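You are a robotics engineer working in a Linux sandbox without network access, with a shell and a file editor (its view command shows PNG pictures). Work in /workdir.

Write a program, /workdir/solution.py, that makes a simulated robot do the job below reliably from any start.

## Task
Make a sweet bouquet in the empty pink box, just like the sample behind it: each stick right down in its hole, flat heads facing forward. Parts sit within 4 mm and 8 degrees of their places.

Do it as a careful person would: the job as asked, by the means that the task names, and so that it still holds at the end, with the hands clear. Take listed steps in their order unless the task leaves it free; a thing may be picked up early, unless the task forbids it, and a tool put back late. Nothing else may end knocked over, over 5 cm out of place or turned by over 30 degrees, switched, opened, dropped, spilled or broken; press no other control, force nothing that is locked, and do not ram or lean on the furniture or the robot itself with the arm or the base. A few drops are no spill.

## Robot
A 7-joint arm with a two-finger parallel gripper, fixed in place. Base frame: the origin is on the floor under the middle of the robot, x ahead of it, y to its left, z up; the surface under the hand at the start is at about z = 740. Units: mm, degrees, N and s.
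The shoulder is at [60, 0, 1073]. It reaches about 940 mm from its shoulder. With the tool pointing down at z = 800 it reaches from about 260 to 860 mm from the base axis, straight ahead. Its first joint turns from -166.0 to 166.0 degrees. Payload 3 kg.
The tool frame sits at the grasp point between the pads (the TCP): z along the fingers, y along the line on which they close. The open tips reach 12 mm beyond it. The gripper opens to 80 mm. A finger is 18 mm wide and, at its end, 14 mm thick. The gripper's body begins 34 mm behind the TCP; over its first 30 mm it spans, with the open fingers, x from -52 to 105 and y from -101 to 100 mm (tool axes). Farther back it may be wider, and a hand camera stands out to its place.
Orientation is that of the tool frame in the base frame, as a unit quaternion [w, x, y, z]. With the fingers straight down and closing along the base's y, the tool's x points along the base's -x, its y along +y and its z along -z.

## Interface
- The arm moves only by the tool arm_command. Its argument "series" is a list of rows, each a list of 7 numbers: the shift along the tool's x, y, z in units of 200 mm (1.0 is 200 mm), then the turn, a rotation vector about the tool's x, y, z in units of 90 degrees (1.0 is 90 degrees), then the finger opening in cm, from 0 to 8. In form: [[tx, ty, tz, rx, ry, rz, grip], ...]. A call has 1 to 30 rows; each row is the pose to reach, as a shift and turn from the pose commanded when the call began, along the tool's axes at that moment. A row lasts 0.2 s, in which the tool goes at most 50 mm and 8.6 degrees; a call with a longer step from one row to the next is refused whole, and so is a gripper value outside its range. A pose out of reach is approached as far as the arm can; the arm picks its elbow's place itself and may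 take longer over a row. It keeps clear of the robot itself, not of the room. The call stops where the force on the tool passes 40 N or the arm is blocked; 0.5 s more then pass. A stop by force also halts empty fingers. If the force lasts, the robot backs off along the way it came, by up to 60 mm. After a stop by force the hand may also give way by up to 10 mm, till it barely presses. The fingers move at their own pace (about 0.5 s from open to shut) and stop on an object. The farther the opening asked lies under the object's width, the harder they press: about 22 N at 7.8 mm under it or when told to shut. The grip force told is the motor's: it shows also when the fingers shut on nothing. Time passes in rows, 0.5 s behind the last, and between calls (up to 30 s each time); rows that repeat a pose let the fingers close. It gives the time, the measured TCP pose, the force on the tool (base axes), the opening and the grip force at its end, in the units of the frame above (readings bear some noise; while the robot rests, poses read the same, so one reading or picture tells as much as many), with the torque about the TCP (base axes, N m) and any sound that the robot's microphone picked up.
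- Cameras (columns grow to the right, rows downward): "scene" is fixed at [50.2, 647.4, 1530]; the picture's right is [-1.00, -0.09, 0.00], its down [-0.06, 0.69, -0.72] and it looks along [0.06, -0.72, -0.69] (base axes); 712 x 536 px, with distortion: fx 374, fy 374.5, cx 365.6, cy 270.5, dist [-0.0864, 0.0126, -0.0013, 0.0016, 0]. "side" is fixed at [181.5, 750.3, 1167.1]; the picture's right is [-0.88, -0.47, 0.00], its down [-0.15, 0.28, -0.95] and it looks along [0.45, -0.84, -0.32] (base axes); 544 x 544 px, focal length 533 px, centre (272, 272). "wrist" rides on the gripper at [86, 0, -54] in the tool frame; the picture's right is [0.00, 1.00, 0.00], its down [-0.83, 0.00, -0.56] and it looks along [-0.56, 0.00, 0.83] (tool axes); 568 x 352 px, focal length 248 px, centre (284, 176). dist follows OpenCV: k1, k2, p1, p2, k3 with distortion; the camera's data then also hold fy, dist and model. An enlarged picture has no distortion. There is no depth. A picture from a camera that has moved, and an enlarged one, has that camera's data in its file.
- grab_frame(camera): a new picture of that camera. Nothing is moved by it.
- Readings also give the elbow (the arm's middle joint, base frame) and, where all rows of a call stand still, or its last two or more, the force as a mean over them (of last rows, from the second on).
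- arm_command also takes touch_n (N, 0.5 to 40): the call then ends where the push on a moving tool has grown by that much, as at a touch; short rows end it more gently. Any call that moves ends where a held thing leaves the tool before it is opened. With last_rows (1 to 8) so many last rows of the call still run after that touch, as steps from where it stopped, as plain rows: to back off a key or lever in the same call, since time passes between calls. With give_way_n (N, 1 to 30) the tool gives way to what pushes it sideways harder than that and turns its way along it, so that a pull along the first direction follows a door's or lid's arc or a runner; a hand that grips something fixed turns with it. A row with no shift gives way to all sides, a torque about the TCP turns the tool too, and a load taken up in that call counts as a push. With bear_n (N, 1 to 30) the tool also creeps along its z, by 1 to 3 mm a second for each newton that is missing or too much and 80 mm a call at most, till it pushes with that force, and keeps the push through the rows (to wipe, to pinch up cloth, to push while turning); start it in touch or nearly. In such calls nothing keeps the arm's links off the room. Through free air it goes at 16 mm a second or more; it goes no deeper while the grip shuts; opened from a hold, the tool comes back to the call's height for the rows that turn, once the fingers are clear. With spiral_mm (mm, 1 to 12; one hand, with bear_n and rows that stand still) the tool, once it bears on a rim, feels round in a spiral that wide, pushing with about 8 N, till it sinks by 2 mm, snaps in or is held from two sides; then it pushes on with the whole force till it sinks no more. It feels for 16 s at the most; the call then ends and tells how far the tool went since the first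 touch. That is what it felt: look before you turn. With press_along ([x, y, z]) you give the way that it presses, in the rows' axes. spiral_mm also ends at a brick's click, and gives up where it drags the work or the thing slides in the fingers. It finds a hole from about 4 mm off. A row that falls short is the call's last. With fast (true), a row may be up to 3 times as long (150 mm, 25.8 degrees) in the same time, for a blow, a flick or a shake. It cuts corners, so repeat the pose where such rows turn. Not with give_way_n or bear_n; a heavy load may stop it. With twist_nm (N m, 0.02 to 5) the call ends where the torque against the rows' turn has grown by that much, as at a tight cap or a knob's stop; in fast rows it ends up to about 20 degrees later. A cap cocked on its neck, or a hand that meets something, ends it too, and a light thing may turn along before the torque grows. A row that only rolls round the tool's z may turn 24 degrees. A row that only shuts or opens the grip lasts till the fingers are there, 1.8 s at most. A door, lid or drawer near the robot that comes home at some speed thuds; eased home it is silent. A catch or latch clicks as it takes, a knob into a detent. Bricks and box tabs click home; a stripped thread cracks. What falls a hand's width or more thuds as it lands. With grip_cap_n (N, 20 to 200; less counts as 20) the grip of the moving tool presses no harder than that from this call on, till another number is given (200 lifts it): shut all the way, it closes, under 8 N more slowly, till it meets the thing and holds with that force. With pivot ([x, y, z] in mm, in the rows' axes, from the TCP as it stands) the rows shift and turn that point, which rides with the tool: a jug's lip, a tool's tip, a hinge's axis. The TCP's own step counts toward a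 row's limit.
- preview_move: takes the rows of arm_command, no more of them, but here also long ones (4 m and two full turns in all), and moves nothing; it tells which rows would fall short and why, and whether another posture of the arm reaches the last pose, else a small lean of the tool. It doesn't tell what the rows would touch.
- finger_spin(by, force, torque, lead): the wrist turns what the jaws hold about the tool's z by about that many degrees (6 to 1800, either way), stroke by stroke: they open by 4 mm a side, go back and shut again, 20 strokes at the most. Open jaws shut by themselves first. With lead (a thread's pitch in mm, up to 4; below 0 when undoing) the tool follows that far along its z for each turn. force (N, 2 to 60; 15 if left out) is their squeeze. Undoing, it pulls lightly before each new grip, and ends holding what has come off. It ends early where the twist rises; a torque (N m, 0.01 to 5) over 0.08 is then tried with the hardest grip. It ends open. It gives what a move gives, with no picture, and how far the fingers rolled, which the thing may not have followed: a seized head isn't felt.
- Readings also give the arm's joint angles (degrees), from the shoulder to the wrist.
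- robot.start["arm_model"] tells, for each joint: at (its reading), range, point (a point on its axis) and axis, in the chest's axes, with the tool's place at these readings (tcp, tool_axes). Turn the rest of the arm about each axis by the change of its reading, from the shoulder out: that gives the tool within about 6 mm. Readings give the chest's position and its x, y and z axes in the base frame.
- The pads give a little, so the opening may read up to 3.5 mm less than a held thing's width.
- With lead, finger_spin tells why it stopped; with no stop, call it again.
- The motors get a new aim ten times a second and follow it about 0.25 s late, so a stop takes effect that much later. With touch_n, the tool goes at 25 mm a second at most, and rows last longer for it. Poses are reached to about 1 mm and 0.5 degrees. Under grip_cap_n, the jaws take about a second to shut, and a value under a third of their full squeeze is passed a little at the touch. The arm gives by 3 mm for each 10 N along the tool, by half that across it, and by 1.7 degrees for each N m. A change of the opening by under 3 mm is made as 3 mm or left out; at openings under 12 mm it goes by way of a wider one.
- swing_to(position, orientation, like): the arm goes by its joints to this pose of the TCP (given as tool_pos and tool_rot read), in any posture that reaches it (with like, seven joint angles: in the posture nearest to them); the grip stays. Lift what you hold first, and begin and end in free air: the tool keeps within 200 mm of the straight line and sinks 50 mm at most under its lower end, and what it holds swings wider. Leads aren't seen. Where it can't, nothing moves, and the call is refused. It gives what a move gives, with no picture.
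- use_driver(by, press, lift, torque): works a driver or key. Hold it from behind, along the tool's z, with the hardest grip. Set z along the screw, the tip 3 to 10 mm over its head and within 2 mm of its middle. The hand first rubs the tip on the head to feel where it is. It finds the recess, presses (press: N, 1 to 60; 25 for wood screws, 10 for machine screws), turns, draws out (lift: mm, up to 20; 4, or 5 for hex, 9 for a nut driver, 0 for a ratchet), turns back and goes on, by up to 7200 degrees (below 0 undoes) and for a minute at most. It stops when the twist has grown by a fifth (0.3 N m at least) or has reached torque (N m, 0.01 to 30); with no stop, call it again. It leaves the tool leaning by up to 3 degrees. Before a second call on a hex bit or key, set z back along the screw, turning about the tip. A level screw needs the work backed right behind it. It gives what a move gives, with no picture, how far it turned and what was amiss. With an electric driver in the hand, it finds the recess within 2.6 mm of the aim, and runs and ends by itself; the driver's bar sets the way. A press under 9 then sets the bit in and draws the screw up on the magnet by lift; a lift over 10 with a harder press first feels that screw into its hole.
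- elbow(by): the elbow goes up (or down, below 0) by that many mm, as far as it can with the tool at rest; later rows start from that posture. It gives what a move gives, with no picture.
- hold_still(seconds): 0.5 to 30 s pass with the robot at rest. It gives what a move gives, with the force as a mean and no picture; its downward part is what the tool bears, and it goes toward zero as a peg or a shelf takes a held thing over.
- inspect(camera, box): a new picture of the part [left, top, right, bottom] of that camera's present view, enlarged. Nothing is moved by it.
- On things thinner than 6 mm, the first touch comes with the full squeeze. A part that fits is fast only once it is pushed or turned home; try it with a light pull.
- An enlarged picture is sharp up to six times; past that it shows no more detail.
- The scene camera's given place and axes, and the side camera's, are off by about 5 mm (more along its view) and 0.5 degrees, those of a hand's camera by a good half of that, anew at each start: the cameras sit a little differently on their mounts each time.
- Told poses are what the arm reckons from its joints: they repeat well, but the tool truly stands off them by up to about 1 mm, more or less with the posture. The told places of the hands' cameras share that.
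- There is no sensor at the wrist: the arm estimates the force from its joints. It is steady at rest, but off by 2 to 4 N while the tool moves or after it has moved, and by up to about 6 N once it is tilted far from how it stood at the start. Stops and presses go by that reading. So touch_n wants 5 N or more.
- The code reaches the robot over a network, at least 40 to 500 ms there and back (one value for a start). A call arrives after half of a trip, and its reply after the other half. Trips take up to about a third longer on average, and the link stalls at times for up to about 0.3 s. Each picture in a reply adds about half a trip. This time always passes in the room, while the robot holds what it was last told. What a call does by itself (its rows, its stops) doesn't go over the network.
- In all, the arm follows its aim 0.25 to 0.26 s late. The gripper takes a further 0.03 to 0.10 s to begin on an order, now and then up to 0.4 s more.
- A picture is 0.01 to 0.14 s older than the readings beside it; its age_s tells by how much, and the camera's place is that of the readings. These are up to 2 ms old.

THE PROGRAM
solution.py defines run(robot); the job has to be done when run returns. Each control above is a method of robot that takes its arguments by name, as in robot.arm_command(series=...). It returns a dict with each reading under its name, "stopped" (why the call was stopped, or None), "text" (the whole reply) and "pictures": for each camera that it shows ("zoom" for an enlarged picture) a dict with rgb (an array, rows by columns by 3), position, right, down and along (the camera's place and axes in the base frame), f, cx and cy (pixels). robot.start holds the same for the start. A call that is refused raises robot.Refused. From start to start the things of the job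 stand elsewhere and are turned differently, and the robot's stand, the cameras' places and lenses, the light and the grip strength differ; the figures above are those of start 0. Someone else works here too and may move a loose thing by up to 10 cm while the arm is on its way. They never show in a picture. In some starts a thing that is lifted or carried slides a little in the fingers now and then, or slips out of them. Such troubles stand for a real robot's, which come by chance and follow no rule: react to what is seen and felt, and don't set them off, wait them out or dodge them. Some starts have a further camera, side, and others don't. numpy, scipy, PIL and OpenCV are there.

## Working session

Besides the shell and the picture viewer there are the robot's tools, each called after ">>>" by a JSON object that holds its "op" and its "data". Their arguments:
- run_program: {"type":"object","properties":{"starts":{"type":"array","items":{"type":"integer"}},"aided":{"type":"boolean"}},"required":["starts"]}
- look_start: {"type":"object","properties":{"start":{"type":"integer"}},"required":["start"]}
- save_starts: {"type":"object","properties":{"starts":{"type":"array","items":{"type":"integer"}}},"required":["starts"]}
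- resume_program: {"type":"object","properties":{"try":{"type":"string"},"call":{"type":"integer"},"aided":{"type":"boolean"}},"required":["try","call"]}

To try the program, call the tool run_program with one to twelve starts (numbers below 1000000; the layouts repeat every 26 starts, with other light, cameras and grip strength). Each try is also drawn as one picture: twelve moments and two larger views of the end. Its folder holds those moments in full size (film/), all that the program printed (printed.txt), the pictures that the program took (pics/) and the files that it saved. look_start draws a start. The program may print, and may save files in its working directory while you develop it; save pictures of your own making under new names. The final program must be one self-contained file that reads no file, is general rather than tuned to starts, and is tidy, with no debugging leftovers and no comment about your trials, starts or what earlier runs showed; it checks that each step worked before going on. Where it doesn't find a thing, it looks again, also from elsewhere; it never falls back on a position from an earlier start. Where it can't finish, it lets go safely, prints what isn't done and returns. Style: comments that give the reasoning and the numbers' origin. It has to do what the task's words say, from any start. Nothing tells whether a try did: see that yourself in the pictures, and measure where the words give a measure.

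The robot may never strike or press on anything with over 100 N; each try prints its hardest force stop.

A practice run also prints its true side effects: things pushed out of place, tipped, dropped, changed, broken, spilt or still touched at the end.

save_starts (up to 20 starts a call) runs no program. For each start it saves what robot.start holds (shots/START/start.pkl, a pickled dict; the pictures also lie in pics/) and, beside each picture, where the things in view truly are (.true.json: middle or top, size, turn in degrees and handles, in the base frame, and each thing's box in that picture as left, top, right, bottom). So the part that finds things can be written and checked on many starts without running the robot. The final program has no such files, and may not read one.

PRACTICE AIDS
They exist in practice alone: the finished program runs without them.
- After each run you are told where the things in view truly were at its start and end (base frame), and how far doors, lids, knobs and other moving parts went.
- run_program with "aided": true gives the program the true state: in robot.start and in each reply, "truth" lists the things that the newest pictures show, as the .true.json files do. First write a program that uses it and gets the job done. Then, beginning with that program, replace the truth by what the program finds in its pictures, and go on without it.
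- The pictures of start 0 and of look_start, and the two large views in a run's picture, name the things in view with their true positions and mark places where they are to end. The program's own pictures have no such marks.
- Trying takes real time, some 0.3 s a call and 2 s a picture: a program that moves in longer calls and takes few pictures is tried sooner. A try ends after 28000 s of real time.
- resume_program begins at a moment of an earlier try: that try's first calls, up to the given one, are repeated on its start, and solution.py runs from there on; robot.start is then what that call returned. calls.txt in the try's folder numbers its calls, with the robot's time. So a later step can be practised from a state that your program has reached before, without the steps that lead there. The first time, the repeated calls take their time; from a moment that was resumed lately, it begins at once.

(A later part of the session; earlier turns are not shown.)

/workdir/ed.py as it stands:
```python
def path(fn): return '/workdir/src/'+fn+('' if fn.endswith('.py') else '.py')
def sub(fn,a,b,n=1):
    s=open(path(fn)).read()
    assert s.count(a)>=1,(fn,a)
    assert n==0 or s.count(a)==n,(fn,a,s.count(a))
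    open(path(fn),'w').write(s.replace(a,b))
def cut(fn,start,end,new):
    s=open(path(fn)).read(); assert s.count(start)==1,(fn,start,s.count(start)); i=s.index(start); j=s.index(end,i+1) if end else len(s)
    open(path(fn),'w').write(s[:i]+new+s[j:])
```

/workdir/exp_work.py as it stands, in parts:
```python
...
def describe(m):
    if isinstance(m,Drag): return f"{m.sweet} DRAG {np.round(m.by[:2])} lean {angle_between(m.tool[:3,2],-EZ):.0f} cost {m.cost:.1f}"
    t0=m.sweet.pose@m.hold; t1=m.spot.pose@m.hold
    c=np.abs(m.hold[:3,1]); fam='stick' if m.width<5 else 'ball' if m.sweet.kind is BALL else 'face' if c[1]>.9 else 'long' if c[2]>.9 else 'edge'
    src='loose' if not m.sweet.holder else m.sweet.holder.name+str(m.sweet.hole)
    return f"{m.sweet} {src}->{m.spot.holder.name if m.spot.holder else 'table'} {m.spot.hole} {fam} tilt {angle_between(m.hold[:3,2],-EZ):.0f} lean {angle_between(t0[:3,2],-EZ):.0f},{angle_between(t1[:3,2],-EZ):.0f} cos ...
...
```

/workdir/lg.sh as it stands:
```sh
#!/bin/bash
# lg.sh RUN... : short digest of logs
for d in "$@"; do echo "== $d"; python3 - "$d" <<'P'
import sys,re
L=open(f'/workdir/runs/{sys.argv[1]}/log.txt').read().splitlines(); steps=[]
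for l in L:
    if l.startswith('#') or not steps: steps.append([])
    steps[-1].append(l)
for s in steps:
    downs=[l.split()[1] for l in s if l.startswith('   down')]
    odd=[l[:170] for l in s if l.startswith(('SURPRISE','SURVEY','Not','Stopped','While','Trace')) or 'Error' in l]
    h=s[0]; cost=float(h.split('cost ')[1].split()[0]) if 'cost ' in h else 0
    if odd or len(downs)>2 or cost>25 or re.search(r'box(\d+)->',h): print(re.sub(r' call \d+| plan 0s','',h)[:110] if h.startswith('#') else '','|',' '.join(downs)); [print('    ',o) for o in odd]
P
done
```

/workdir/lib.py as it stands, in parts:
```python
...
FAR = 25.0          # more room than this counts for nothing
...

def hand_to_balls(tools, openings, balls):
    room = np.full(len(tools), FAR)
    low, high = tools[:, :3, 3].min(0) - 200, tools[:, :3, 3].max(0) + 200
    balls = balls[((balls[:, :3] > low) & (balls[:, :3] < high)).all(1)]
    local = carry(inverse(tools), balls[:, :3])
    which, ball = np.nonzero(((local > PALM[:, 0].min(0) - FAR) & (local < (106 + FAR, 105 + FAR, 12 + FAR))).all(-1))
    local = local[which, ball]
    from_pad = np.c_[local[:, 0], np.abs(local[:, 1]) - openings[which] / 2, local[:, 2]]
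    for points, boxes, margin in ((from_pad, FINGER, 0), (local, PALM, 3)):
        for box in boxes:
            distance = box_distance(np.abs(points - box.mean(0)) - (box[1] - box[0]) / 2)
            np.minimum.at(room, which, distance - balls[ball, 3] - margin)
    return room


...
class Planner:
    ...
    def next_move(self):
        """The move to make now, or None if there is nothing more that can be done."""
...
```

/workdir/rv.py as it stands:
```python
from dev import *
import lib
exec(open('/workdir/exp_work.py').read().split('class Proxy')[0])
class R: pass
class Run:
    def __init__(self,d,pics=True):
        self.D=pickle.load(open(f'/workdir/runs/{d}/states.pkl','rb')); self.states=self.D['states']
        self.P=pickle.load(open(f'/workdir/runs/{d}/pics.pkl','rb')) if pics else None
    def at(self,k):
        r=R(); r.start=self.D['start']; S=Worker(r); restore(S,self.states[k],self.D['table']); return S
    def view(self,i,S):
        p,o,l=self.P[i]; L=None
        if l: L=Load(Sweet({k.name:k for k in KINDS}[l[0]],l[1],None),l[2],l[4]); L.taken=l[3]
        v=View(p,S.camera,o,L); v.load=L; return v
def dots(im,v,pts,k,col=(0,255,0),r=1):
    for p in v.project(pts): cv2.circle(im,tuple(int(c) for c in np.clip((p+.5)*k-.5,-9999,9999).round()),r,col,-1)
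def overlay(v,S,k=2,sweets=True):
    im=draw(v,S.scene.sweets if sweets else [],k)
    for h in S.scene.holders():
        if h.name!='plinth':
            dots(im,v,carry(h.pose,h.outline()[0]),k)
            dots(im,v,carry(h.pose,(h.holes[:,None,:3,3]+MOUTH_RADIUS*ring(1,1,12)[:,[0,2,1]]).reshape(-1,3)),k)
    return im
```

View /workdir/runs/027_start107/film.png

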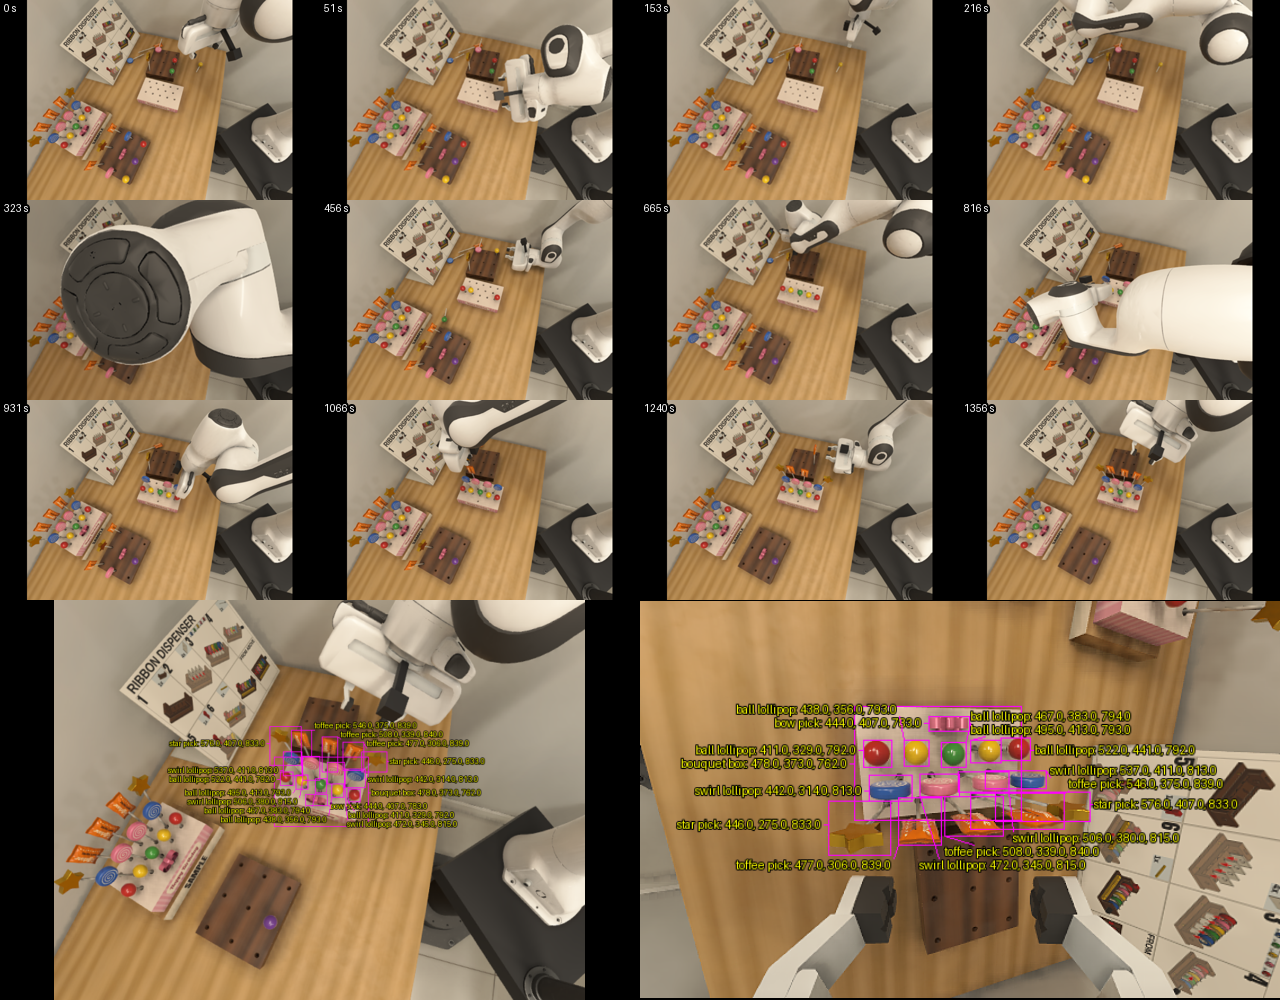

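>>> {"op": "run_program", "data": {"starts": [110,111,112,113,114,116,117,118], "aided": true}}

```text
start 110: the program ran to its end; ended at 5427 s after 1845 calls; force stops 4, the hardest at 40 N; side effects: none; picture: runs/028_start110/film.png
truly, at the start (base frame, mm): bouquet box middle [484.0, 383.0, 762.0], turned 54.0 degrees; ball lollipop middle [235.0, 641.0, 785.0], turned -45.0 degrees; ball lollipop middle [342.0, 538.0, 785.0], turned -45.0 degrees; swirl lollipop middle [279.0, 684.0, 806.0], turned -45.0 degrees; bow pick middle [332.0, 633.0, 774.0], turned -50.0 degrees; swirl lollipop middle [347.0, 620.0, 806.0], turned 123.0 degrees; toffee pick middle [323.0, 727.0, 831.0], turned -45.0 degrees; star pick middle [375.0, 676.0, 828.0], turned -44.0 degrees; toffee pick middle [427.0, 624.0, 831.0], turned -45.0 degrees; ball lollipop middle [571.0, 243.0, 785.0], turned -49.0 degrees; ball lollipop middle [620.0, 187.0, 785.0], turned -49.0 degrees; ball lollipop middle [763.0, 64.0, 753.0], turned -143.0 degrees; swirl lollipop middle [619.0, 284.0, 806.0], turned -49.0 degrees; swirl lollipop middle [760.0, 291.0, 746.0], turned -137.0 degrees; star pick middle [665.0, 322.0, 828.0], turned -49.0 degrees; toffee pick middle [761.0, 211.0, 831.0], turned -49.0 degrees
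truly, at the end (base frame, mm): bouquet box middle [484.0, 383.0, 762.0], turned 54.0 degrees; ball lollipop middle [521.0, 406.0, 793.0], turned -33.0 degrees; ball lollipop middle [543.0, 438.0, 792.0], turned 62.0 degrees; swirl lollipop middle [457.0, 373.0, 815.0], turned 53.0 degrees; bow pick middle [524.0, 355.0, 783.0], turned -128.0 degrees; swirl lollipop middle [512.0, 447.0, 813.0], turned 54.0 degrees; toffee pick middle [417.0, 372.0, 839.0], turned 54.0 degrees; star pick middle [615.0, 276.0, 828.0], turned 132.0 degrees; toffee pick middle [448.0, 414.0, 840.0], turned 53.0 degrees; ball lollipop middle [497.0, 376.0, 794.0], turned -65.0 degrees; ball lollipop middle [451.0, 310.0, 792.0], turned -61.0 degrees; ball lollipop middle [473.0, 342.0, 793.0], turned 40.0 degrees; swirl lollipop middle [431.0, 338.0, 813.0], turned -126.0 degrees; swirl lollipop middle [486.0, 412.0, 815.0], turned 54.0 degrees; star pick middle [392.0, 337.0, 833.0], turned 54.0 degrees; toffee pick middle [475.0, 451.0, 839.0], turned 54.0 degrees
t 7815 pics 468 steps 101 surprises 3 unfilled [14] TRUE worst [182.8   4.    2. ] ['14:182.8/0'] Not done: the gold star for hole 14 is not in its place.

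start 111: the program did not end by itself; ended at 285 s after 110 calls; force stops 0; side effects: none; picture: runs/028_start111/film.png
truly, at the start (base frame, mm): bouquet box middle [433.0, 447.0, 762.0], turned -35.0 degrees; ball lollipop middle [155.0, 665.0, 785.0], turned -43.0 degrees; ball lollipop middle [265.0, 565.0, 785.0], turned -43.0 degrees; swirl lollipop middle [198.0, 710.0, 806.0], turned -43.0 degrees; bow pick middle [252.0, 661.0, 774.0], turned -43.0 degrees; swirl lollipop middle [307.0, 611.0, 806.0], turned -43.0 degrees; toffee pick middle [133.0, 764.0, 747.0], turned 137.0 degrees; star pick middle [294.0, 704.0, 828.0], turned -43.0 degrees; toffee pick middle [380.0, 651.0, 747.0], turned 157.0 degrees; ball lollipop middle [531.0, 307.0, 785.0], turned -45.0 degrees; ball lollipop middle [686.0, 147.0, 753.0], turned -149.0 degrees; ball lollipop middle [600.0, 179.0, 749.0], turned -154.0 degrees; swirl lollipop middle [686.0, 355.0, 800.0], turned -96.0 degrees; swirl lollipop middle [680.0, 247.0, 806.0], turned -45.0 degrees; star pick middle [619.0, 393.0, 828.0], turned -45.0 degrees; toffee pick middle [722.0, 289.0, 831.0], turned -45.0 degrees
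truly, at the end (base frame, mm): bouquet box middle [433.0, 447.0, 762.0], turned -35.0 degrees; ball lollipop middle [155.0, 665.0, 785.0], turned -43.0 degrees; ball lollipop middle [265.0, 565.0, 785.0], turned -43.0 degrees; swirl lollipop middle [198.0, 710.0, 806.0], turned -43.0 degrees; bow pick middle [252.0, 661.0, 774.0], turned -43.0 degrees; swirl lollipop middle [307.0, 611.0, 806.0], turned -43.0 degrees; toffee pick middle [133.0, 764.0, 747.0], turned 137.0 degrees; star pick middle [294.0, 704.0, 828.0], turned -43.0 degrees; toffee pick middle [584.0, 257.0, 831.0], turned 132.0 degrees; ball lollipop middle [530.0, 307.0, 785.0], turned -45.0 degrees; ball lollipop middle [686.0, 147.0, 753.0], turned -149.0 degrees; ball lollipop middle [600.0, 179.0, 749.0], turned -154.0 degrees; swirl lollipop middle [686.0, 355.0, 800.0], turned -96.0 degrees; swirl lollipop middle [680.0, 247.0, 806.0], turned -45.0 degrees; star pick middle [618.0, 393.0, 828.0], turned -45.0 degrees; toffee pick middle [721.0, 289.0, 831.0], turned -45.0 degrees

start 112: the program did not end by itself; ended at 383 s after 149 calls; force stops 0; side effects: none; picture: runs/028_start112/film.png
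truly, at the start (base frame, mm): bouquet box middle [493.0, 525.0, 762.0], turned -133.0 degrees; ball lollipop middle [183.0, 694.0, 785.0], turned -43.0 degrees; ball lollipop middle [293.0, 594.0, 785.0], turned -43.0 degrees; swirl lollipop middle [226.0, 739.0, 806.0], turned -43.0 degrees; bow pick middle [280.0, 690.0, 774.0], turned -43.0 degrees; swirl lollipop middle [362.0, 643.0, 782.0], turned -166.0 degrees; toffee pick middle [268.0, 783.0, 831.0], turned -43.0 degrees; star pick middle [322.0, 733.0, 828.0], turned -43.0 degrees; toffee pick middle [457.0, 680.0, 747.0], turned 138.0 degrees; ball lollipop middle [566.0, 342.0, 785.0], turned -45.0 degrees; ball lollipop middle [744.0, 183.0, 753.0], turned -105.0 degrees; ball lollipop middle [671.0, 238.0, 785.0], turned -45.0 degrees; swirl lollipop middle [630.0, 473.0, 746.0], turned 128.0 degrees; swirl lollipop middle [715.0, 283.0, 806.0], turned -45.0 degrees; star pick middle [654.0, 429.0, 828.0], turned -45.0 degrees; toffee pick middle [757.0, 324.0, 831.0], turned -45.0 degrees
truly, at the end (base frame, mm): bouquet box middle [493.0, 525.0, 762.0], turned -133.0 degrees; ball lollipop middle [509.0, 565.0, 793.0], turned -102.0 degrees; ball lollipop middle [428.0, 478.0, 792.0], turned -117.0 degrees; swirl lollipop middle [226.0, 738.0, 806.0], turned -43.0 degrees; bow pick middle [280.0, 690.0, 774.0], turned -43.0 degrees; swirl lollipop middle [362.0, 643.0, 782.0], turned -166.0 degrees; toffee pick middle [268.0, 783.0, 831.0], turned -43.0 degrees; star pick middle [322.0, 733.0, 828.0], turned -43.0 degrees; toffee pick middle [457.0, 680.0, 747.0], turned 138.0 degrees; ball lollipop middle [481.0, 535.0, 794.0], turned 48.0 degrees; ball lollipop middle [744.0, 183.0,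 753.0], turned -105.0 degrees; ball lollipop middle [454.0, 506.0, 793.0], turned -15.0 degrees; swirl lollipop middle [630.0, 473.0, 746.0], turned 128.0 degrees; swirl lollipop middle [715.0, 283.0, 806.0], turned -45.0 degrees; star pick middle [654.0, 429.0, 828.0], turned -45.0 degrees; toffee pick middle [757.0, 324.0, 831.0], turned -45.0 degrees

start 113: the program ran to its end; ended at 1748 s after 558 calls; force stops 0; side effects: none; picture: runs/028_start113/film.png
truly, at the start (base frame, mm): bouquet box middle [591.0, 391.0, 762.0], turned 83.0 degrees; ball lollipop middle [306.0, 636.0, 785.0], turned -50.0 degrees; ball lollipop middle [403.0, 523.0, 785.0], turned -50.0 degrees; swirl lollipop middle [354.0, 675.0, 806.0], turned -50.0 degrees; bow pick middle [402.0, 619.0, 774.0], turned -50.0 degrees; swirl lollipop middle [515.0, 611.0, 782.0], turned -107.0 degrees; toffee pick middle [402.0, 714.0, 831.0], turned -50.0 degrees; star pick middle [449.0, 657.0, 828.0], turned -50.0 degrees; toffee pick middle [587.0, 569.0, 747.0], turned 84.0 degrees; ball lollipop middle [656.0, 216.0, 785.0], turned -42.0 degrees; ball lollipop middle [710.0, 166.0, 785.0], turned -42.0 degrees; ball lollipop middle [765.0, 117.0, 785.0], turned -42.0 degrees; swirl lollipop middle [834.0, 296.0, 746.0], turned 63.0 degrees; swirl lollipop middle [807.0, 162.0, 806.0], turned -42.0 degrees; star pick middle [740.0, 306.0, 828.0], turned -42.0 degrees; toffee pick middle [850.0, 342.0, 747.0], turned 80.0 degrees
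truly, at the end (base frame, mm): bouquet box middle [591.0, 391.0, 762.0], turned 83.0 degrees; ball lollipop middle [603.0, 349.0, 793.0], turned -129.0 degrees; ball lollipop middle [617.0, 467.0, 792.0], turned -120.0 degrees; swirl lollipop middle [573.0, 369.0, 815.0], turned 83.0 degrees; bow pick middle [638.0, 386.0, 783.0], turned -97.0 degrees; swirl lollipop middle [584.0, 460.0, 813.0], turned 83.0 degrees; toffee pick middle [539.0, 348.0, 839.0], turned -97.0 degrees; star pick middle [534.0, 305.0, 833.0], turned 83.0 degrees; toffee pick middle [545.0, 399.0, 840.0], turned 83.0 degrees; ball lollipop middle [608.0, 390.0, 794.0], turned 81.0 degrees; ball lollipop middle [598.0, 311.0, 792.0], turned -32.0 degrees; ball lollipop middle [612.0, 429.0, 793.0], turned 109.0 degrees; swirl lollipop middle [568.0, 325.0, 813.0], turned -97.0 degrees; swirl lollipop middle [578.0, 417.0, 815.0], turned -97.0 degrees; star pick middle [556.0, 488.0, 833.0], turned 83.0 degrees; toffee pick middle [551.0, 445.0, 839.0], turned -97.0 degrees
t 2325 pics 144 steps 28 surprises 1 unfilled [] TRUE worst [2.7 4.  0. ] [] The bouquet is made: 15 sweets stand as in the sample.

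start 114: the program ran to its end; ended at 1153 s after 492 calls; force stops 0; side effects: none; picture: runs/028_start114/film.png
truly, at the start (base frame, mm): bouquet box middle [563.0, -26.0, 762.0], turned -137.0 degrees; ball lollipop middle [518.0, 308.0, 785.0], turned -88.0 degrees; ball lollipop middle [524.0, 160.0, 785.0], turned -88.0 degrees; swirl lollipop middle [579.0, 309.0, 806.0], turned -88.0 degrees; bow pick middle [582.0, 236.0, 774.0], turned -88.0 degrees; swirl lollipop middle [586.0, 162.0, 806.0], turned -88.0 degrees; toffee pick middle [640.0, 311.0, 831.0], turned -88.0 degrees; star pick middle [643.0, 237.0, 828.0], turned -88.0 degrees; toffee pick middle [645.0, 165.0, 831.0], turned -88.0 degrees; ball lollipop middle [542.0, -208.0, 785.0], turned -90.0 degrees; ball lollipop middle [542.0, -282.0, 785.0], turned -90.0 degrees; ball lollipop middle [504.0, -407.0, 753.0], turned 5.0 degrees; swirl lollipop middle [588.0, -185.0, 800.0], turned -63.0 degrees; swirl lollipop middle [606.0, -356.0, 806.0], turned -90.0 degrees; star pick middle [666.0, -209.0, 828.0], turned -90.0 degrees; toffee pick middle [665.0, -356.0, 831.0], turned -90.0 degrees
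truly, at the end (base frame, mm): bouquet box middle [563.0, -26.0, 762.0], turned -137.0 degrees; ball lollipop middle [523.0, -41.0, 793.0], turned 74.0 degrees; ball lollipop middle [495.0, -68.0, 792.0], turned 49.0 degrees; swirl lollipop middle [556.0, -54.0, 815.0], turned -137.0 degrees; bow pick middle [531.0, 8.0, 783.0], turned 43.0 degrees; swirl lollipop middle [525.0, -84.0, 813.0], turned 43.0 degrees; toffee pick middle [560.0, -94.0, 839.0], turned -137.0 degrees; star pick middle [528.0, -124.0, 833.0], turned 43.0 degrees; toffee pick middle [593.0, -63.0, 840.0], turned -137.0 degrees; ball lollipop middle [552.0, -16.0, 794.0], turned 44.0 degrees; ball lollipop middle [610.0, 39.0, 792.0], turned -61.0 degrees; ball lollipop middle [582.0, 13.0, 793.0], turned -155.0 degrees; swirl lollipop middle [624.0, 8.0, 813.0], turned -137.0 degrees; swirl lollipop middle [592.0, -22.0, 815.0], turned 43.0 degrees; star pick middle [663.0, 2.0, 833.0], turned -137.0 degrees; toffee pick middle [631.0, -27.0, 839.0], turned -137.0 degrees
t 1530 pics 125 steps 24 surprises 1 unfilled [] TRUE worst [3.3 3.  0. ] [] The bouquet is made: 15 sweets stand as in the sample.

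start 116: the program ran to its end; ended at 1178 s after 512 calls; force stops 0; side effects: none; picture: runs/028_start116/film.png
truly, at the start (base frame, mm): bouquet box middle [663.0, -101.0, 762.0], turned -86.0 degrees; ball lollipop middle [548.0, 205.0, 785.0], turned -93.0 degrees; ball lollipop middle [540.0, 57.0, 785.0], turned -93.0 degrees; swirl lollipop middle [608.0, 201.0, 806.0], turned -93.0 degrees; bow pick middle [605.0, 128.0, 774.0], turned -93.0 degrees; swirl lollipop middle [602.0, 54.0, 806.0], turned -93.0 degrees; toffee pick middle [874.0, 318.0, 747.0], turned -88.0 degrees; star pick middle [665.0, 123.0, 828.0], turned -93.0 degrees; toffee pick middle [661.0, 51.0, 831.0], turned -93.0 degrees; ball lollipop middle [542.0, -308.0, 785.0], turned -90.0 degrees; ball lollipop middle [543.0, -382.0, 785.0], turned -90.0 degrees; ball lollipop middle [501.0, -483.0, 753.0], turned -14.0 degrees; swirl lollipop middle [606.0, -308.0, 806.0], turned -90.0 degrees; swirl lollipop middle [606.0, -456.0, 806.0], turned -90.0 degrees; star pick middle [666.0, -309.0, 828.0], turned -90.0 degrees; toffee pick middle [698.0, -465.0, 747.0], turned 159.0 degrees
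truly, at the end (base frame, mm): bouquet box middle [663.0, -101.0, 762.0], turned -86.0 degrees; ball lollipop middle [645.0, -62.0, 793.0], turned 4.0 degrees; ball lollipop middle [642.0, -24.0, 792.0], turned -50.0 degrees; swirl lollipop middle [680.0, -124.0, 815.0], turned 94.0 degrees; bow pick middle [614.0, -105.0, 783.0], turned 94.0 degrees; swirl lollipop middle [674.0, -32.0, 813.0], turned 94.0 degrees; toffee pick middle [713.0, -147.0, 839.0], turned -86.0 degrees; star pick middle [716.0, -190.0, 833.0], turned 94.0 degrees; toffee pick middle [706.0, -49.0, 839.0], turned 94.0 degrees; ball lollipop middle [646.0, -104.0, 794.0], turned 4.0 degrees; ball lollipop middle [652.0, -181.0, 792.0], turned 149.0 degrees; ball lollipop middle [649.0, -143.0, 793.0], turned -104.0 degrees; swirl lollipop middle [683.0, -168.0, 813.0], turned 94.0 degrees; swirl lollipop middle [677.0, -76.0, 815.0], turned 94.0 degrees; star pick middle [703.0, -6.0, 833.0], turned 94.0 degrees; toffee pick middle [710.0, -102.0, 840.0], turned -86.0 degrees
t 1547 pics 129 steps 25 surprises 0 unfilled [] TRUE worst [4.1 4.  0. ] ['12:4.1/0'] The bouquet is made: 15 sweets stand as in the sample.

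start 117: the program ran to its end; ended at 1558 s after 563 calls; force stops 0; side effects: none; picture: runs/028_start117/film.png
truly, at the start (base frame, mm): bouquet box middle [633.0, -122.0, 762.0], turned -113.0 degrees; ball lollipop middle [542.0, 216.0, 785.0], turned -90.0 degrees; ball lollipop middle [544.0, 68.0, 785.0], turned -90.0 degrees; swirl lollipop middle [580.0, 330.0, 746.0], turned -61.0 degrees; bow pick middle [605.0, 142.0, 774.0], turned -90.0 degrees; swirl lollipop middle [606.0, 68.0, 806.0], turned -90.0 degrees; toffee pick middle [665.0, 215.0, 831.0], turned -90.0 degrees; star pick middle [665.0, 140.0, 828.0], turned -90.0 degrees; toffee pick middle [665.0, 68.0, 831.0], turned -90.0 degrees; ball lollipop middle [542.0, -296.0, 785.0], turned -91.0 degrees; ball lollipop middle [541.0, -370.0, 785.0], turned -91.0 degrees; ball lollipop middle [384.0, -378.0, 753.0], turned -87.0 degrees; swirl lollipop middle [698.0, -339.0, 774.0], turned 31.0 degrees; swirl lollipop middle [651.0, -541.0, 746.0], turned 106.0 degrees; star pick middle [665.0, -299.0, 828.0], turned -91.0 degrees; toffee pick middle [761.0, -364.0, 747.0], turned 6.0 degrees
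truly, at the end (base frame, mm): bouquet box middle [633.0, -122.0, 762.0], turned -113.0 degrees; ball lollipop middle [635.0, -79.0, 793.0], turned 96.0 degrees; ball lollipop middle [588.0, -188.0, 792.0], turned 64.0 degrees; swirl lollipop middle [659.0, -106.0, 815.0], turned 67.0 degrees; bow pick middle [589.0, -103.0, 783.0], turned 67.0 degrees; swirl lollipop middle [621.0, -191.0, 813.0], turned 67.0 degrees; toffee pick middle [676.0, -144.0, 840.0], turned 67.0 degrees; star pick middle [640.0, -225.0, 833.0], turned 67.0 degrees; toffee pick middle [696.0, -96.0, 839.0], turned 67.0 degrees; ball lollipop middle [618.0, -117.0, 794.0], turned -54.0 degrees; ball lollipop middle [651.0, -43.0, 792.0], turned -123.0 degrees; ball lollipop middle [603.0, -153.0, 793.0], turned -99.0 degrees; swirl lollipop middle [675.0, -66.0, 813.0], turned -113.0 degrees; swirl lollipop middle [639.0, -151.0, 815.0], turned -113.0 degrees; star pick middle [713.0, -56.0, 833.0], turned -114.0 degrees; toffee pick middle [658.0, -186.0, 839.0], turned 67.0 degrees
t 1964 pics 140 steps 27 surprises 1 unfilled [] TRUE worst [3.3 3.  1. ] [] The bouquet is made: 15 sweets stand as in the sample.

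start 118: the program ran to its end; ended at 1000 s after 468 calls; force stops 0; side effects: none; picture: runs/028_start118/film.png
truly, at the start (base frame, mm): bouquet box middle [606.0, -21.0, 762.0], turned -86.0 degrees; ball lollipop middle [563.0, 340.0, 785.0], turned -95.0 degrees; ball lollipop middle [551.0, 192.0, 785.0], turned -95.0 degrees; swirl lollipop middle [624.0, 333.0, 806.0], turned -95.0 degrees; bow pick middle [619.0, 260.0, 774.0], turned -95.0 degrees; swirl lollipop middle [613.0, 187.0, 806.0], turned -95.0 degrees; toffee pick middle [685.0, 327.0, 831.0], turned -95.0 degrees; star pick middle [679.0, 253.0, 828.0], turned -95.0 degrees; toffee pick middle [707.0, 95.0, 747.0], turned -85.0 degrees; ball lollipop middle [519.0, -207.0, 785.0], turned -85.0 degrees; ball lollipop middle [525.0, -281.0, 785.0], turned -85.0 degrees; ball lollipop middle [531.0, -354.0, 785.0], turned -85.0 degrees; swirl lollipop middle [582.0, -202.0, 806.0], turned -85.0 degrees; swirl lollipop middle [594.0, -349.0, 806.0], turned -85.0 degrees; star pick middle [642.0, -198.0, 828.0], turned -85.0 degrees; toffee pick middle [817.0, -276.0, 747.0], turned 2.0 degrees
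truly, at the end (base frame, mm): bouquet box middle [606.0, -21.0, 762.0], turned -86.0 degrees; ball lollipop middle [589.0, 18.0, 793.0], turned -146.0 degrees; ball lollipop middle [596.0, -101.0, 792.0], turned -169.0 degrees; swirl lollipop middle [624.0, -45.0, 815.0], turned -87.0 degrees; bow pick middle [559.0, -25.0, 783.0], turned 93.0 degrees; swirl lollipop middle [619.0, 48.0, 813.0], turned -86.0 degrees; toffee pick middle [651.0, 30.0, 839.0], turned -86.0 degrees; star pick middle [648.0, 74.0, 833.0], turned -86.0 degrees; toffee pick middle [654.0, -20.0, 840.0], turned 94.0 degrees; ball lollipop middle [591.0, -23.0, 794.0], turned -80.0 degrees; ball lollipop middle [585.0, 57.0, 792.0], turned -139.0 degrees; ball lollipop middle [594.0, -63.0, 793.0], turned 148.0 degrees; swirl lollipop middle [627.0, -88.0, 813.0], turned -86.0 degrees; swirl lollipop middle [621.0, 4.0, 815.0], turned -86.0 degrees; star pick middle [660.0, -111.0, 833.0], turned -86.0 degrees; toffee pick middle [657.0, -67.0, 839.0], turned 94.0 degrees
t 1390 pics 121 steps 23 surprises 0 unfilled [] TRUE worst [3. 3. 1.] [] The bouquet is made: 15 sweets stand as in the sample.
```

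```bash
cd /workdir; free -m; nproc; for s in 111 112; do ls runs/028_start$s; tail -5 runs/028_start$s/log.txt | cut -c1-200; tail -5 runs/028_start$s/printed.txt; tail -3 runs/028_start$s/calls.txt | cut -c1-200; done; dmesg 2>/dev/null | tail -5; cat /sys/fs/cgroup/memory.max /sys/fs/cgroup/memory.peak /sys/fs/cgroup/memory.events 2>/dev/null
```

```text
               total        used        free      shared  buff/cache   available
Mem:            3984         345        3492          13         374        3639
Swap:              0           0           0
2
calls.txt
film
film.png
log.txt
pics
printed.txt
solution.py
states.pkl
      settle 31.8 31.8
   holder True [-0.1  0.2] 0.1
   down -1.3 False [-2.6  4.5  2.5]
   sight 43.8 [ 0.1  1.8 -0.5] [0.5 0.4 0.5]
      TRUE moved toffee pick [584.0, 257.0, 831.0] yaw 132.0 tilt 2 142
108 284.4 s arm_command
109 284.7 s grab_frame
110 285.2 s grab_frame
calls.txt
film
film.png
log.txt
pics
printed.txt
solution.py
states.pkl
   load True turn [-0.1 -0.1  0. ] tip [-0.1  0.1  0. ] w 25.9 at [ 80. -40.   0.]
   holder True [-0.   0.4] 0.0
   down -0.0 True [1.  0.9 1.9]
   sight 82.5 [0.7 0.8 0.1] [-0.4 -0.8  0. ]
      TRUE moved ball lollipop [509.0, 565.0, 793.0] yaw -102.0 tilt 10 41
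147 382.2 s arm_command
148 382.5 s grab_frame
149 382.7 s grab_frame
```

```bash
cd /workdir && ./lg.sh 028_start110 | head -60 | cut -c1-190; grep "TRUE 1[0-4]" runs/028_start116/log.txt; grep "check 12" runs/028_start116/log.txt
```

```text
== 028_start110
 | 
     SURVEY pics 0 31 569 s lacking [] ['pink swirl [732. 320. 746.] q0.82', 'yellow ball [747.  84. 754.] q0.77', 'blue swirl [378. 638. 790.] q0.40']
#10 pic 74 plan 14s pink swirl DRAG [-10.  59.] lean 20 cost 28.3 | 
#12 pic 81 pink swirl box8->box 8 face tilt 0 lean 6,4 cost 0.0 | 0.2
#18 pic 105 plan 4s blue swirl loose->stand 3 edge tilt 63 lean 23,63 cost 13.2 | -2.6 -10.0
     SURPRISE a blue swirl did not go into its hole
     SURVEY [278.1 685.2 846.3] pics 108 112 33 s lacking [] []
#19 pic 112 plan 3s blue swirl loose->table None edge tilt 63 lean 23,45 cost 28.8 | 
     SURPRISE a blue swirl slipped out of the fingers
     SURVEY [220.  340.  747.3] pics 112 117 19 s lacking [] ['blue swirl [214. 340. 746.] q0.74']
#29 pic 169 plan 23s gold star stand3->stand 2 face tilt 0 lean 0,0 cost 27.0 | -0.2
#30 pic 173 plan 24s gold star stand2->stand 3 face tilt 0 lean 2,0 cost 30.0 | 0.1
#31 pic 177 plan 22s gold star stand3->stand 2 face tilt 0 lean 1,0 cost 33.0 | -0.3
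#32 pic 181 plan 23s gold star stand2->stand 3 face tilt 0 lean 1,0 cost 36.0 | -0.3
#33 pic 185 plan 20s gold star stand3->stand 2 face tilt 0 lean 1,0 cost 39.0 | -0.2
#34 pic 189 plan 21s gold star stand2->stand 3 face tilt 0 lean 2,0 cost 42.0 | 0.1
#35 pic 193 plan 23s gold star stand3->stand 2 face tilt 0 lean 0,0 cost 45.0 | 0.1
#36 pic 197 plan 23s gold star stand2->stand 3 face tilt 0 lean 1,0 cost 48.0 | -0.6
#37 pic 201 plan 21s gold star stand3->stand 2 face tilt 0 lean 2,0 cost 51.0 | -0.2
#38 pic 205 plan 22s gold star stand2->stand 3 face tilt 0 lean 1,0 cost 54.0 | -0.4
#39 pic 209 plan 23s gold star stand3->stand 2 face tilt 0 lean 2,0 cost 57.0 | -0.1
#40 pic 213 plan 21s gold star stand2->stand 3 face tilt 0 lean 0,0 cost 60.0 | -0.1
#41 pic 217 plan 21s gold star stand3->stand 2 face tilt 0 lean 2,0 cost 63.0 | 0.1
#42 pic 221 plan 20s gold star stand2->stand 3 face tilt 0 lean 2,0 cost 66.0 | -0.3
#43 pic 225 plan 21s gold star stand3->stand 2 face tilt 0 lean 1,0 cost 69.0 | -0.5
#44 pic 229 plan 22s gold star stand2->stand 3 face tilt 0 lean 2,0 cost 72.0 | -0.2
#45 pic 233 plan 23s gold star stand3->stand 2 face tilt 0 lean 1,0 cost 75.0 | -0.2
#46 pic 237 plan 20s gold star stand2->stand 3 face tilt 0 lean 1,0 cost 78.0 | -0.3
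#47 pic 241 plan 21s gold star stand3->stand 2 face tilt 0 lean 1,0 cost 81.0 | -0.2
#48 pic 245 plan 22s gold star stand2->stand 3 face tilt 0 lean 2,0 cost 84.0 | -0.4
#49 pic 249 plan 19s gold star stand3->stand 2 face tilt 0 lean 1,0 cost 87.0 | -0.1
#50 pic 253 plan 20s gold star stand2->stand 3 face tilt 0 lean 2,0 cost 90.0 | -0.4
#51 pic 257 plan 19s gold star stand3->stand 2 face tilt 0 lean 1,0 cost 93.0 | -0.4
#52 pic 261 plan 21s gold star stand2->stand 3 face tilt 0 lean 1,0 cost 96.0 | -0.0
#53 pic 265 plan 23s gold star stand3->stand 2 face tilt 0 lean 1,0 cost 99.0 | -0.1
#54 pic 269 plan 24s gold star stand2->stand 3 face tilt 0 lean 2,0 cost 102.0 | -0.5
#55 pic 273 plan 23s gold star stand3->stand 2 face tilt 0 lean 1,0 cost 105.0 | 8.8 8.8
#56 pic 277 plan 23s gold star stand2->stand 3 face tilt 0 lean 1,0 cost 108.0 | -0.2
#57 pic 281 plan 25s gold star stand3->stand 2 face tilt 0 lean 2,0 cost 111.0 | -0.2
#58 pic 285 plan 23s gold star stand2->stand 3 face tilt 0 lean 2,0 cost 114.0 | -0.2
#59 pic 289 plan 22s gold star stand3->stand 2 face tilt 0 lean 2,0 cost 117.0 | -0.4
#60 pic 293 plan 23s gold star stand2->stand 3 face tilt 0 lean 1,0 cost 120.0 | -0.0
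#61 pic 297 plan 22s gold star stand3->stand 2 face tilt 0 lean 2,0 cost 123.0 | -0.2
#62 pic 301 plan 23s gold star stand2->stand 3 face tilt 0 lean 1,0 cost 126.0 | -0.2
#63 pic 305 plan 24s gold star stand3->stand 2 face tilt 0 lean 2,0 cost 129.0 | 0.3
#64 pic 309 plan 27s gold star stand2->stand 3 face tilt 0 lean 2,0 cost 132.0 | -0.7
#65 pic 313 plan 26s gold star stand3->stand 2 face tilt 0 lean 1,0 cost 135.0 | -0.3
#66 pic 317 plan 27s gold star stand2->stand 3 face tilt 0 lean 0,0 cost 138.0 | -0.4
#67 pic 321 plan 25s gold star stand3->stand 2 face tilt 0 lean 2,0 cost 141.0 | -0.7
#68 pic 325 plan 26s gold star stand2->stand 3 face tilt 0 lean 2,0 cost 144.0 | -0.4
#69 pic 329 plan 26s gold star stand3->stand 2 face tilt 0 lean 0,0 cost 147.0 | 
     SURPRISE the arm was stopped on its way (stopped in row 7: the held thing left the tool; the commanded pose is now the measured one)
     SURVEY [666.1  94.4 940.5] pics 330 335 26 s lacking [] ['gold star [715.  31. 764.] q0.68']
#70 pic 338 plan 8s gold star loose->stand 1 stick tilt 90 lean 10,90 cost 162.3 | 0.7
#71 pic 342 plan 25s gold star stand1->stand 3 face tilt 0 lean 2,0 cost 153.0 | -0.1
#72 pic 346 plan 25s gold star stand3->stand 2 face tilt 0 lean 1,0 cost 156.0 | -0.3
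#73 pic 350 plan 27s gold star stand2->stand 3 face tilt 0 lean 2,0 cost 159.0 | -0.1
#74 pic 354 plan 25s gold star stand3->stand 2 face tilt 0 lean 2,0 cost 162.0 | -0.2
#75 pic 358 plan 26s gold star stand2->stand 3 face tilt 0 lean 2,0 cost 165.0 | 0.1
   TRUE 12 orange toffee [ 4.1 -0.2  0. ] tilt 3.0 yaw 0.0
   TRUE 10 gold star [-0.9 -0.8 -1.8] tilt 1.0 yaw 0.0
   TRUE 13 orange toffee [ 2.9 -0.2 -0.4] tilt 2.3 yaw 0.0
   TRUE 14 gold star [ 1.1 -0.  -1.8] tilt 1.0 yaw 0.0
   TRUE 11 orange toffee [-2.7 -0.6 -0.4] tilt 2.3 yaw 0.0
   check 12 73.3 [ 2.2 -0.4 -0.2] -1.0
```

```bash
cd /workdir && cat > mem.py <<'E'
import sys,resource,tracemalloc
from rv import *
r=Run(sys.argv[1],False); S=r.at(int(sys.argv[2])); t=time.time()
print('before',resource.getrusage(0).ru_maxrss/1e3)
m=S.planner.next_move(); print(m and describe(m),round(time.time()-t),'s peak',resource.getrusage(0).ru_maxrss/1e3)
E
python3 mem.py 028_start111 -1 & DEV_NOBUILD=1; sleep 2; DEV_NOBUILD=1 python3 mem.py 028_start112 -1; wait; cat why.py | head -30
```

```text
before 112.38
green ball stand0->box 3 ball tilt 0 lean 1,2 cost 0.0 14 s peak 566.392
before 113.872
red ball loose->table None ball tilt 90 lean 5,0 cost 20.0 25 s peak 1327.368
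import sys; sys.path.insert(0,'/workdir')
from dev import *
class R: pass
def setup(n):
    sc,W=scene_of(WORLDS[n]); r=R(); r.start=W['start']; arm=Arm(r); arm.aim=W['aim']; arm.reading={'joint angles':arm.model.posture(arm.aim[None])[0][0]}
    for s in sc.sweets:
        if s.holder: s.pose=s.holder.seat(s.hole,s.kind) if s.kind is BALL else frame_of(EZ,s.pose[:3,1],s.holder.seat(s.hole,s.kind)[:3,3])
    return sc,Planner(arm,sc)
def why(sc,s,bare=True):
    ob=sc.obstacles([o for o in sc.kit()] if bare else [s]); out=way_out(s,ob)
    print(s,s.pose[:3,3],'up',s.pose[:3,2].round(2),'out',out)
    if out is None: return
    for ch in (plain_choices,tight_choices):
        g=grips_of(s.kind,ch); T=s.pose@g.holds; ok=np.isfinite(leaning(T)); g=g[ok]; T=T[ok]
        hand=np.min([ob.hand_room(backed(T,b),g.widths+2*GAP) for b in (0,20,40,60)],0)
        arm=np.min([ob.arm_room(backed(T,b))[0] for b in (0,60)],0); sl=ob.model.posture(T)[1]
        both=np.minimum(hand,arm); o=np.argsort(-both)[:3]
        print(' ',ch.__name__,len(g),'hand ok',(hand>2).sum(),'arm ok',(arm>2).sum(),'both',(both>2).sum())
        for i in list(o)+[np.argmax(hand)]: print(f'     w {g.widths[i]:.0f} lean {angle_between(T[i,:3,2],-EZ):.0f} hand {hand[i]:.1f} arm {arm[i]:.1f} slack {sl[i]:.0f} cost {g.costs[i]:.1f}')
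if __name__=='__main__':
    for n,near in ((7,(590,202)),(11,(877,231)),(11,(865,187)),(25,(783,439))):
        sc,P=setup(n); s=min(sc.sweets,key=lambda s:np.linalg.norm(s.pose[:2,3]-near)); print(n,end=' '); why(sc,s)
        print('   walls',[(w[0][:2].round(2),round(w[1]-w[0]@s.pose[:3,3])) for w in sc.table.walls])
```

```bash
cd /workdir && cat > t.py <<'E'
from ed import *
sub('g_room','''def hand_to_balls(tools, openings, balls):
    room = np.full(len(tools), FAR)
''','''def hand_to_balls(tools, openings, balls):
    if len(tools) > 64:         # in small batches, which take little memory and few of the balls
        return np.concatenate([hand_to_balls(tools[i:i + 64], openings[i:i + 64], balls) for i in range(0, len(tools), 64)])
    room = np.full(len(tools), FAR)
''')
E
python3 t.py; cat > prof.py <<'E'
import sys,resource,cProfile,pstats
from rv import *
r=Run(sys.argv[1],False); S=r.at(int(sys.argv[2])); t=time.time()
p=cProfile.Profile(); p.enable(); m=S.planner.next_move(); p.disable(); print(m and describe(m),round(time.time()-t),'s peak',resource.getrusage(0).ru_maxrss/1e3)
pstats.Stats(p).sort_stats('tottime').print_stats(9)
E
python3 prof.py 028_start111 -1 | cut -c1-150 | grep -v '^$'; python3 prof.py 028_start110 35 | cut -c1-150| grep -v '^$'; cat src/a_geom.py | sed -n 20,105p
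```

```text
green ball stand0->box 3 ball tilt 0 lean 1,2 cost 0.0 12 s peak 194.8
         794678 function calls (793640 primitive calls) in 12.169 seconds
   Ordered by: internal time
   List reduced from 300 to 9 due to restriction <9>
   ncalls  tottime  percall  cumtime  percall filename:lineno(function)
    47739    7.052    0.000    7.052    0.000 {method 'reduce' of 'numpy.ufunc' objects}
  864/101    2.016    0.002    9.980    0.099 /workdir/lib.py:1206(hand_to_balls)
     7083    0.633    0.000    0.633    0.000 {method 'at' of 'numpy.ufunc' objects}
     8827    0.574    0.000    6.673    0.001 /workdir/lib.py:397(box_distance)
     1435    0.290    0.000    0.293    0.000 /workdir/lib.py:46(carry)
     1110    0.180    0.000    0.242    0.000 /workdir/lib.py:122(forward)
      290    0.178    0.001    1.218    0.004 /workdir/lib.py:1166(to_solids)
     1454    0.092    0.000    0.256    0.000 /workdir/lib.py:371(distance)
      787    0.084    0.000    0.084    0.000 {method 'nonzero' of 'numpy.ndarray' objects}
gold star stand3->stand 2 face tilt 0 lean 0,0 cost 45.0 25 s peak 183.832
         10512816 function calls (10487153 primitive calls) in 24.857 seconds
   Ordered by: internal time
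   List reduced from 308 to 9 due to restriction <9>
   ncalls  tottime  percall  cumtime  percall filename:lineno(function)
   266824    5.180    0.000    5.180    0.000 {method 'reduce' of 'numpy.ufunc' objects}
    25333    3.535    0.000    4.932    0.000 /workdir/lib.py:122(forward)
 1366/906    1.728    0.001    5.474    0.006 /workdir/lib.py:1206(hand_to_balls)
     6486    1.262    0.000    1.276    0.000 /workdir/lib.py:46(carry)
     1909    1.207    0.001    1.272    0.001 /workdir/lib.py:1175(to_balls)
     1641    1.190    0.001   11.806    0.007 /workdir/lib.py:134(solve)
    27699    0.967    0.000    3.804    0.000 /workdir/lib.py:28(turn_of)
     3709    0.552    0.000    4.541    0.001 /workdir/lib.py:1166(to_solids)
    return v / np.maximum(np.linalg.norm(v, axis=-1, keepdims=True), 1e-9)


def turn(vector):
    """Rotation matrix of a rotation vector in degrees."""
    return Rotation.from_rotvec(vector, degrees=True).as_matrix()


def turn_of(matrix):
    return Rotation.from_matrix(matrix).as_rotvec(degrees=True)


def pose(rot=None, pos=(0, 0, 0)):
    """4x4 pose; takes stacks of rotations and places as well."""
    rot = np.eye(3) if rot is None else np.asarray(rot, float)
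    pos = np.asarray(pos, float)
    out = np.zeros(np.broadcast_shapes(rot.shape[:-2], pos.shape[:-1]) + (4, 4))
    out[..., :3, :3], out[..., :3, 3], out[..., 3, 3] = rot, pos, 1
    return out


def inverse(t):
    rot = np.swapaxes(t[..., :3, :3], -1, -2)
    return pose(rot, -(rot @ t[..., :3, 3:])[..., 0])


def carry(t, points):
    """Points given in the frame t (or in each of a stack), in the frame that t is given in."""
    origin = t[:3, 3] if t.ndim == 2 else t[:, None, :3, 3]
    return np.asarray(points, float) @ np.swapaxes(t[..., :3, :3], -1, -2) + origin


def shifted(t, by):
    return pose(t[..., :3, :3], t[..., :3, 3] + by)


def backed(tool, by):
    """A tool pose drawn back along its fingers."""
    return shifted(tool, -by * tool[..., :3, 2])


def frame_of(z, y, origin=(0, 0, 0)):
    """The frame with this z axis whose y axis is nearest to the given one."""
    z, x = np.broadcast_arrays(unit(z), unit(np.cross(y, z)))
    return pose(np.stack([x, np.cross(z, x), z], -1), origin)


def angle_between(a, b):
    return np.degrees(np.arccos(np.clip((unit(a) * unit(b)).sum(-1), -1, 1)))


def heading(v):
    return np.degrees(np.arctan2(v[..., 1], v[..., 0]))


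def wrap(degrees, period=360):
    return (degrees + period / 2) % period - period / 2


def swing(a, b):
    """The shortest rotation that takes direction a to direction b."""
    return turn(unit(np.cross(a, b)) * np.asarray(angle_between(a, b))[..., None])


def lean_and_yaw(rot):
    """A tool orientation as a yaw about the vertical, then a lean (rotation vector)."""
    lean = swing(-EZ, rot[..., :, 2])
    return turn_of(lean), heading(-(np.swapaxes(lean, -1, -2) @ rot)[..., :, 0])


def difference(a, b):
    """How far two poses are apart, in mm and in degrees."""
    return np.linalg.norm((a - b)[:3, 3]), np.linalg.norm(turn_of(a[:3, :3].T @ b[:3, :3]))


def between(a, b, share):
    return pose(turn(share * turn_of(b[:3, :3] @ a[:3, :3].T)) @ a[:3, :3], (a + share * (b - a))[:3, 3])


def lattice(*axes):
    return np.stack(np.meshgrid(*axes, indexing="ij"), -1).reshape(-1, len(axes))


def span(low, high, step):
    return np.linspace(low, high, max(2, int(np.ceil((high - low) / step)) + 1))
```

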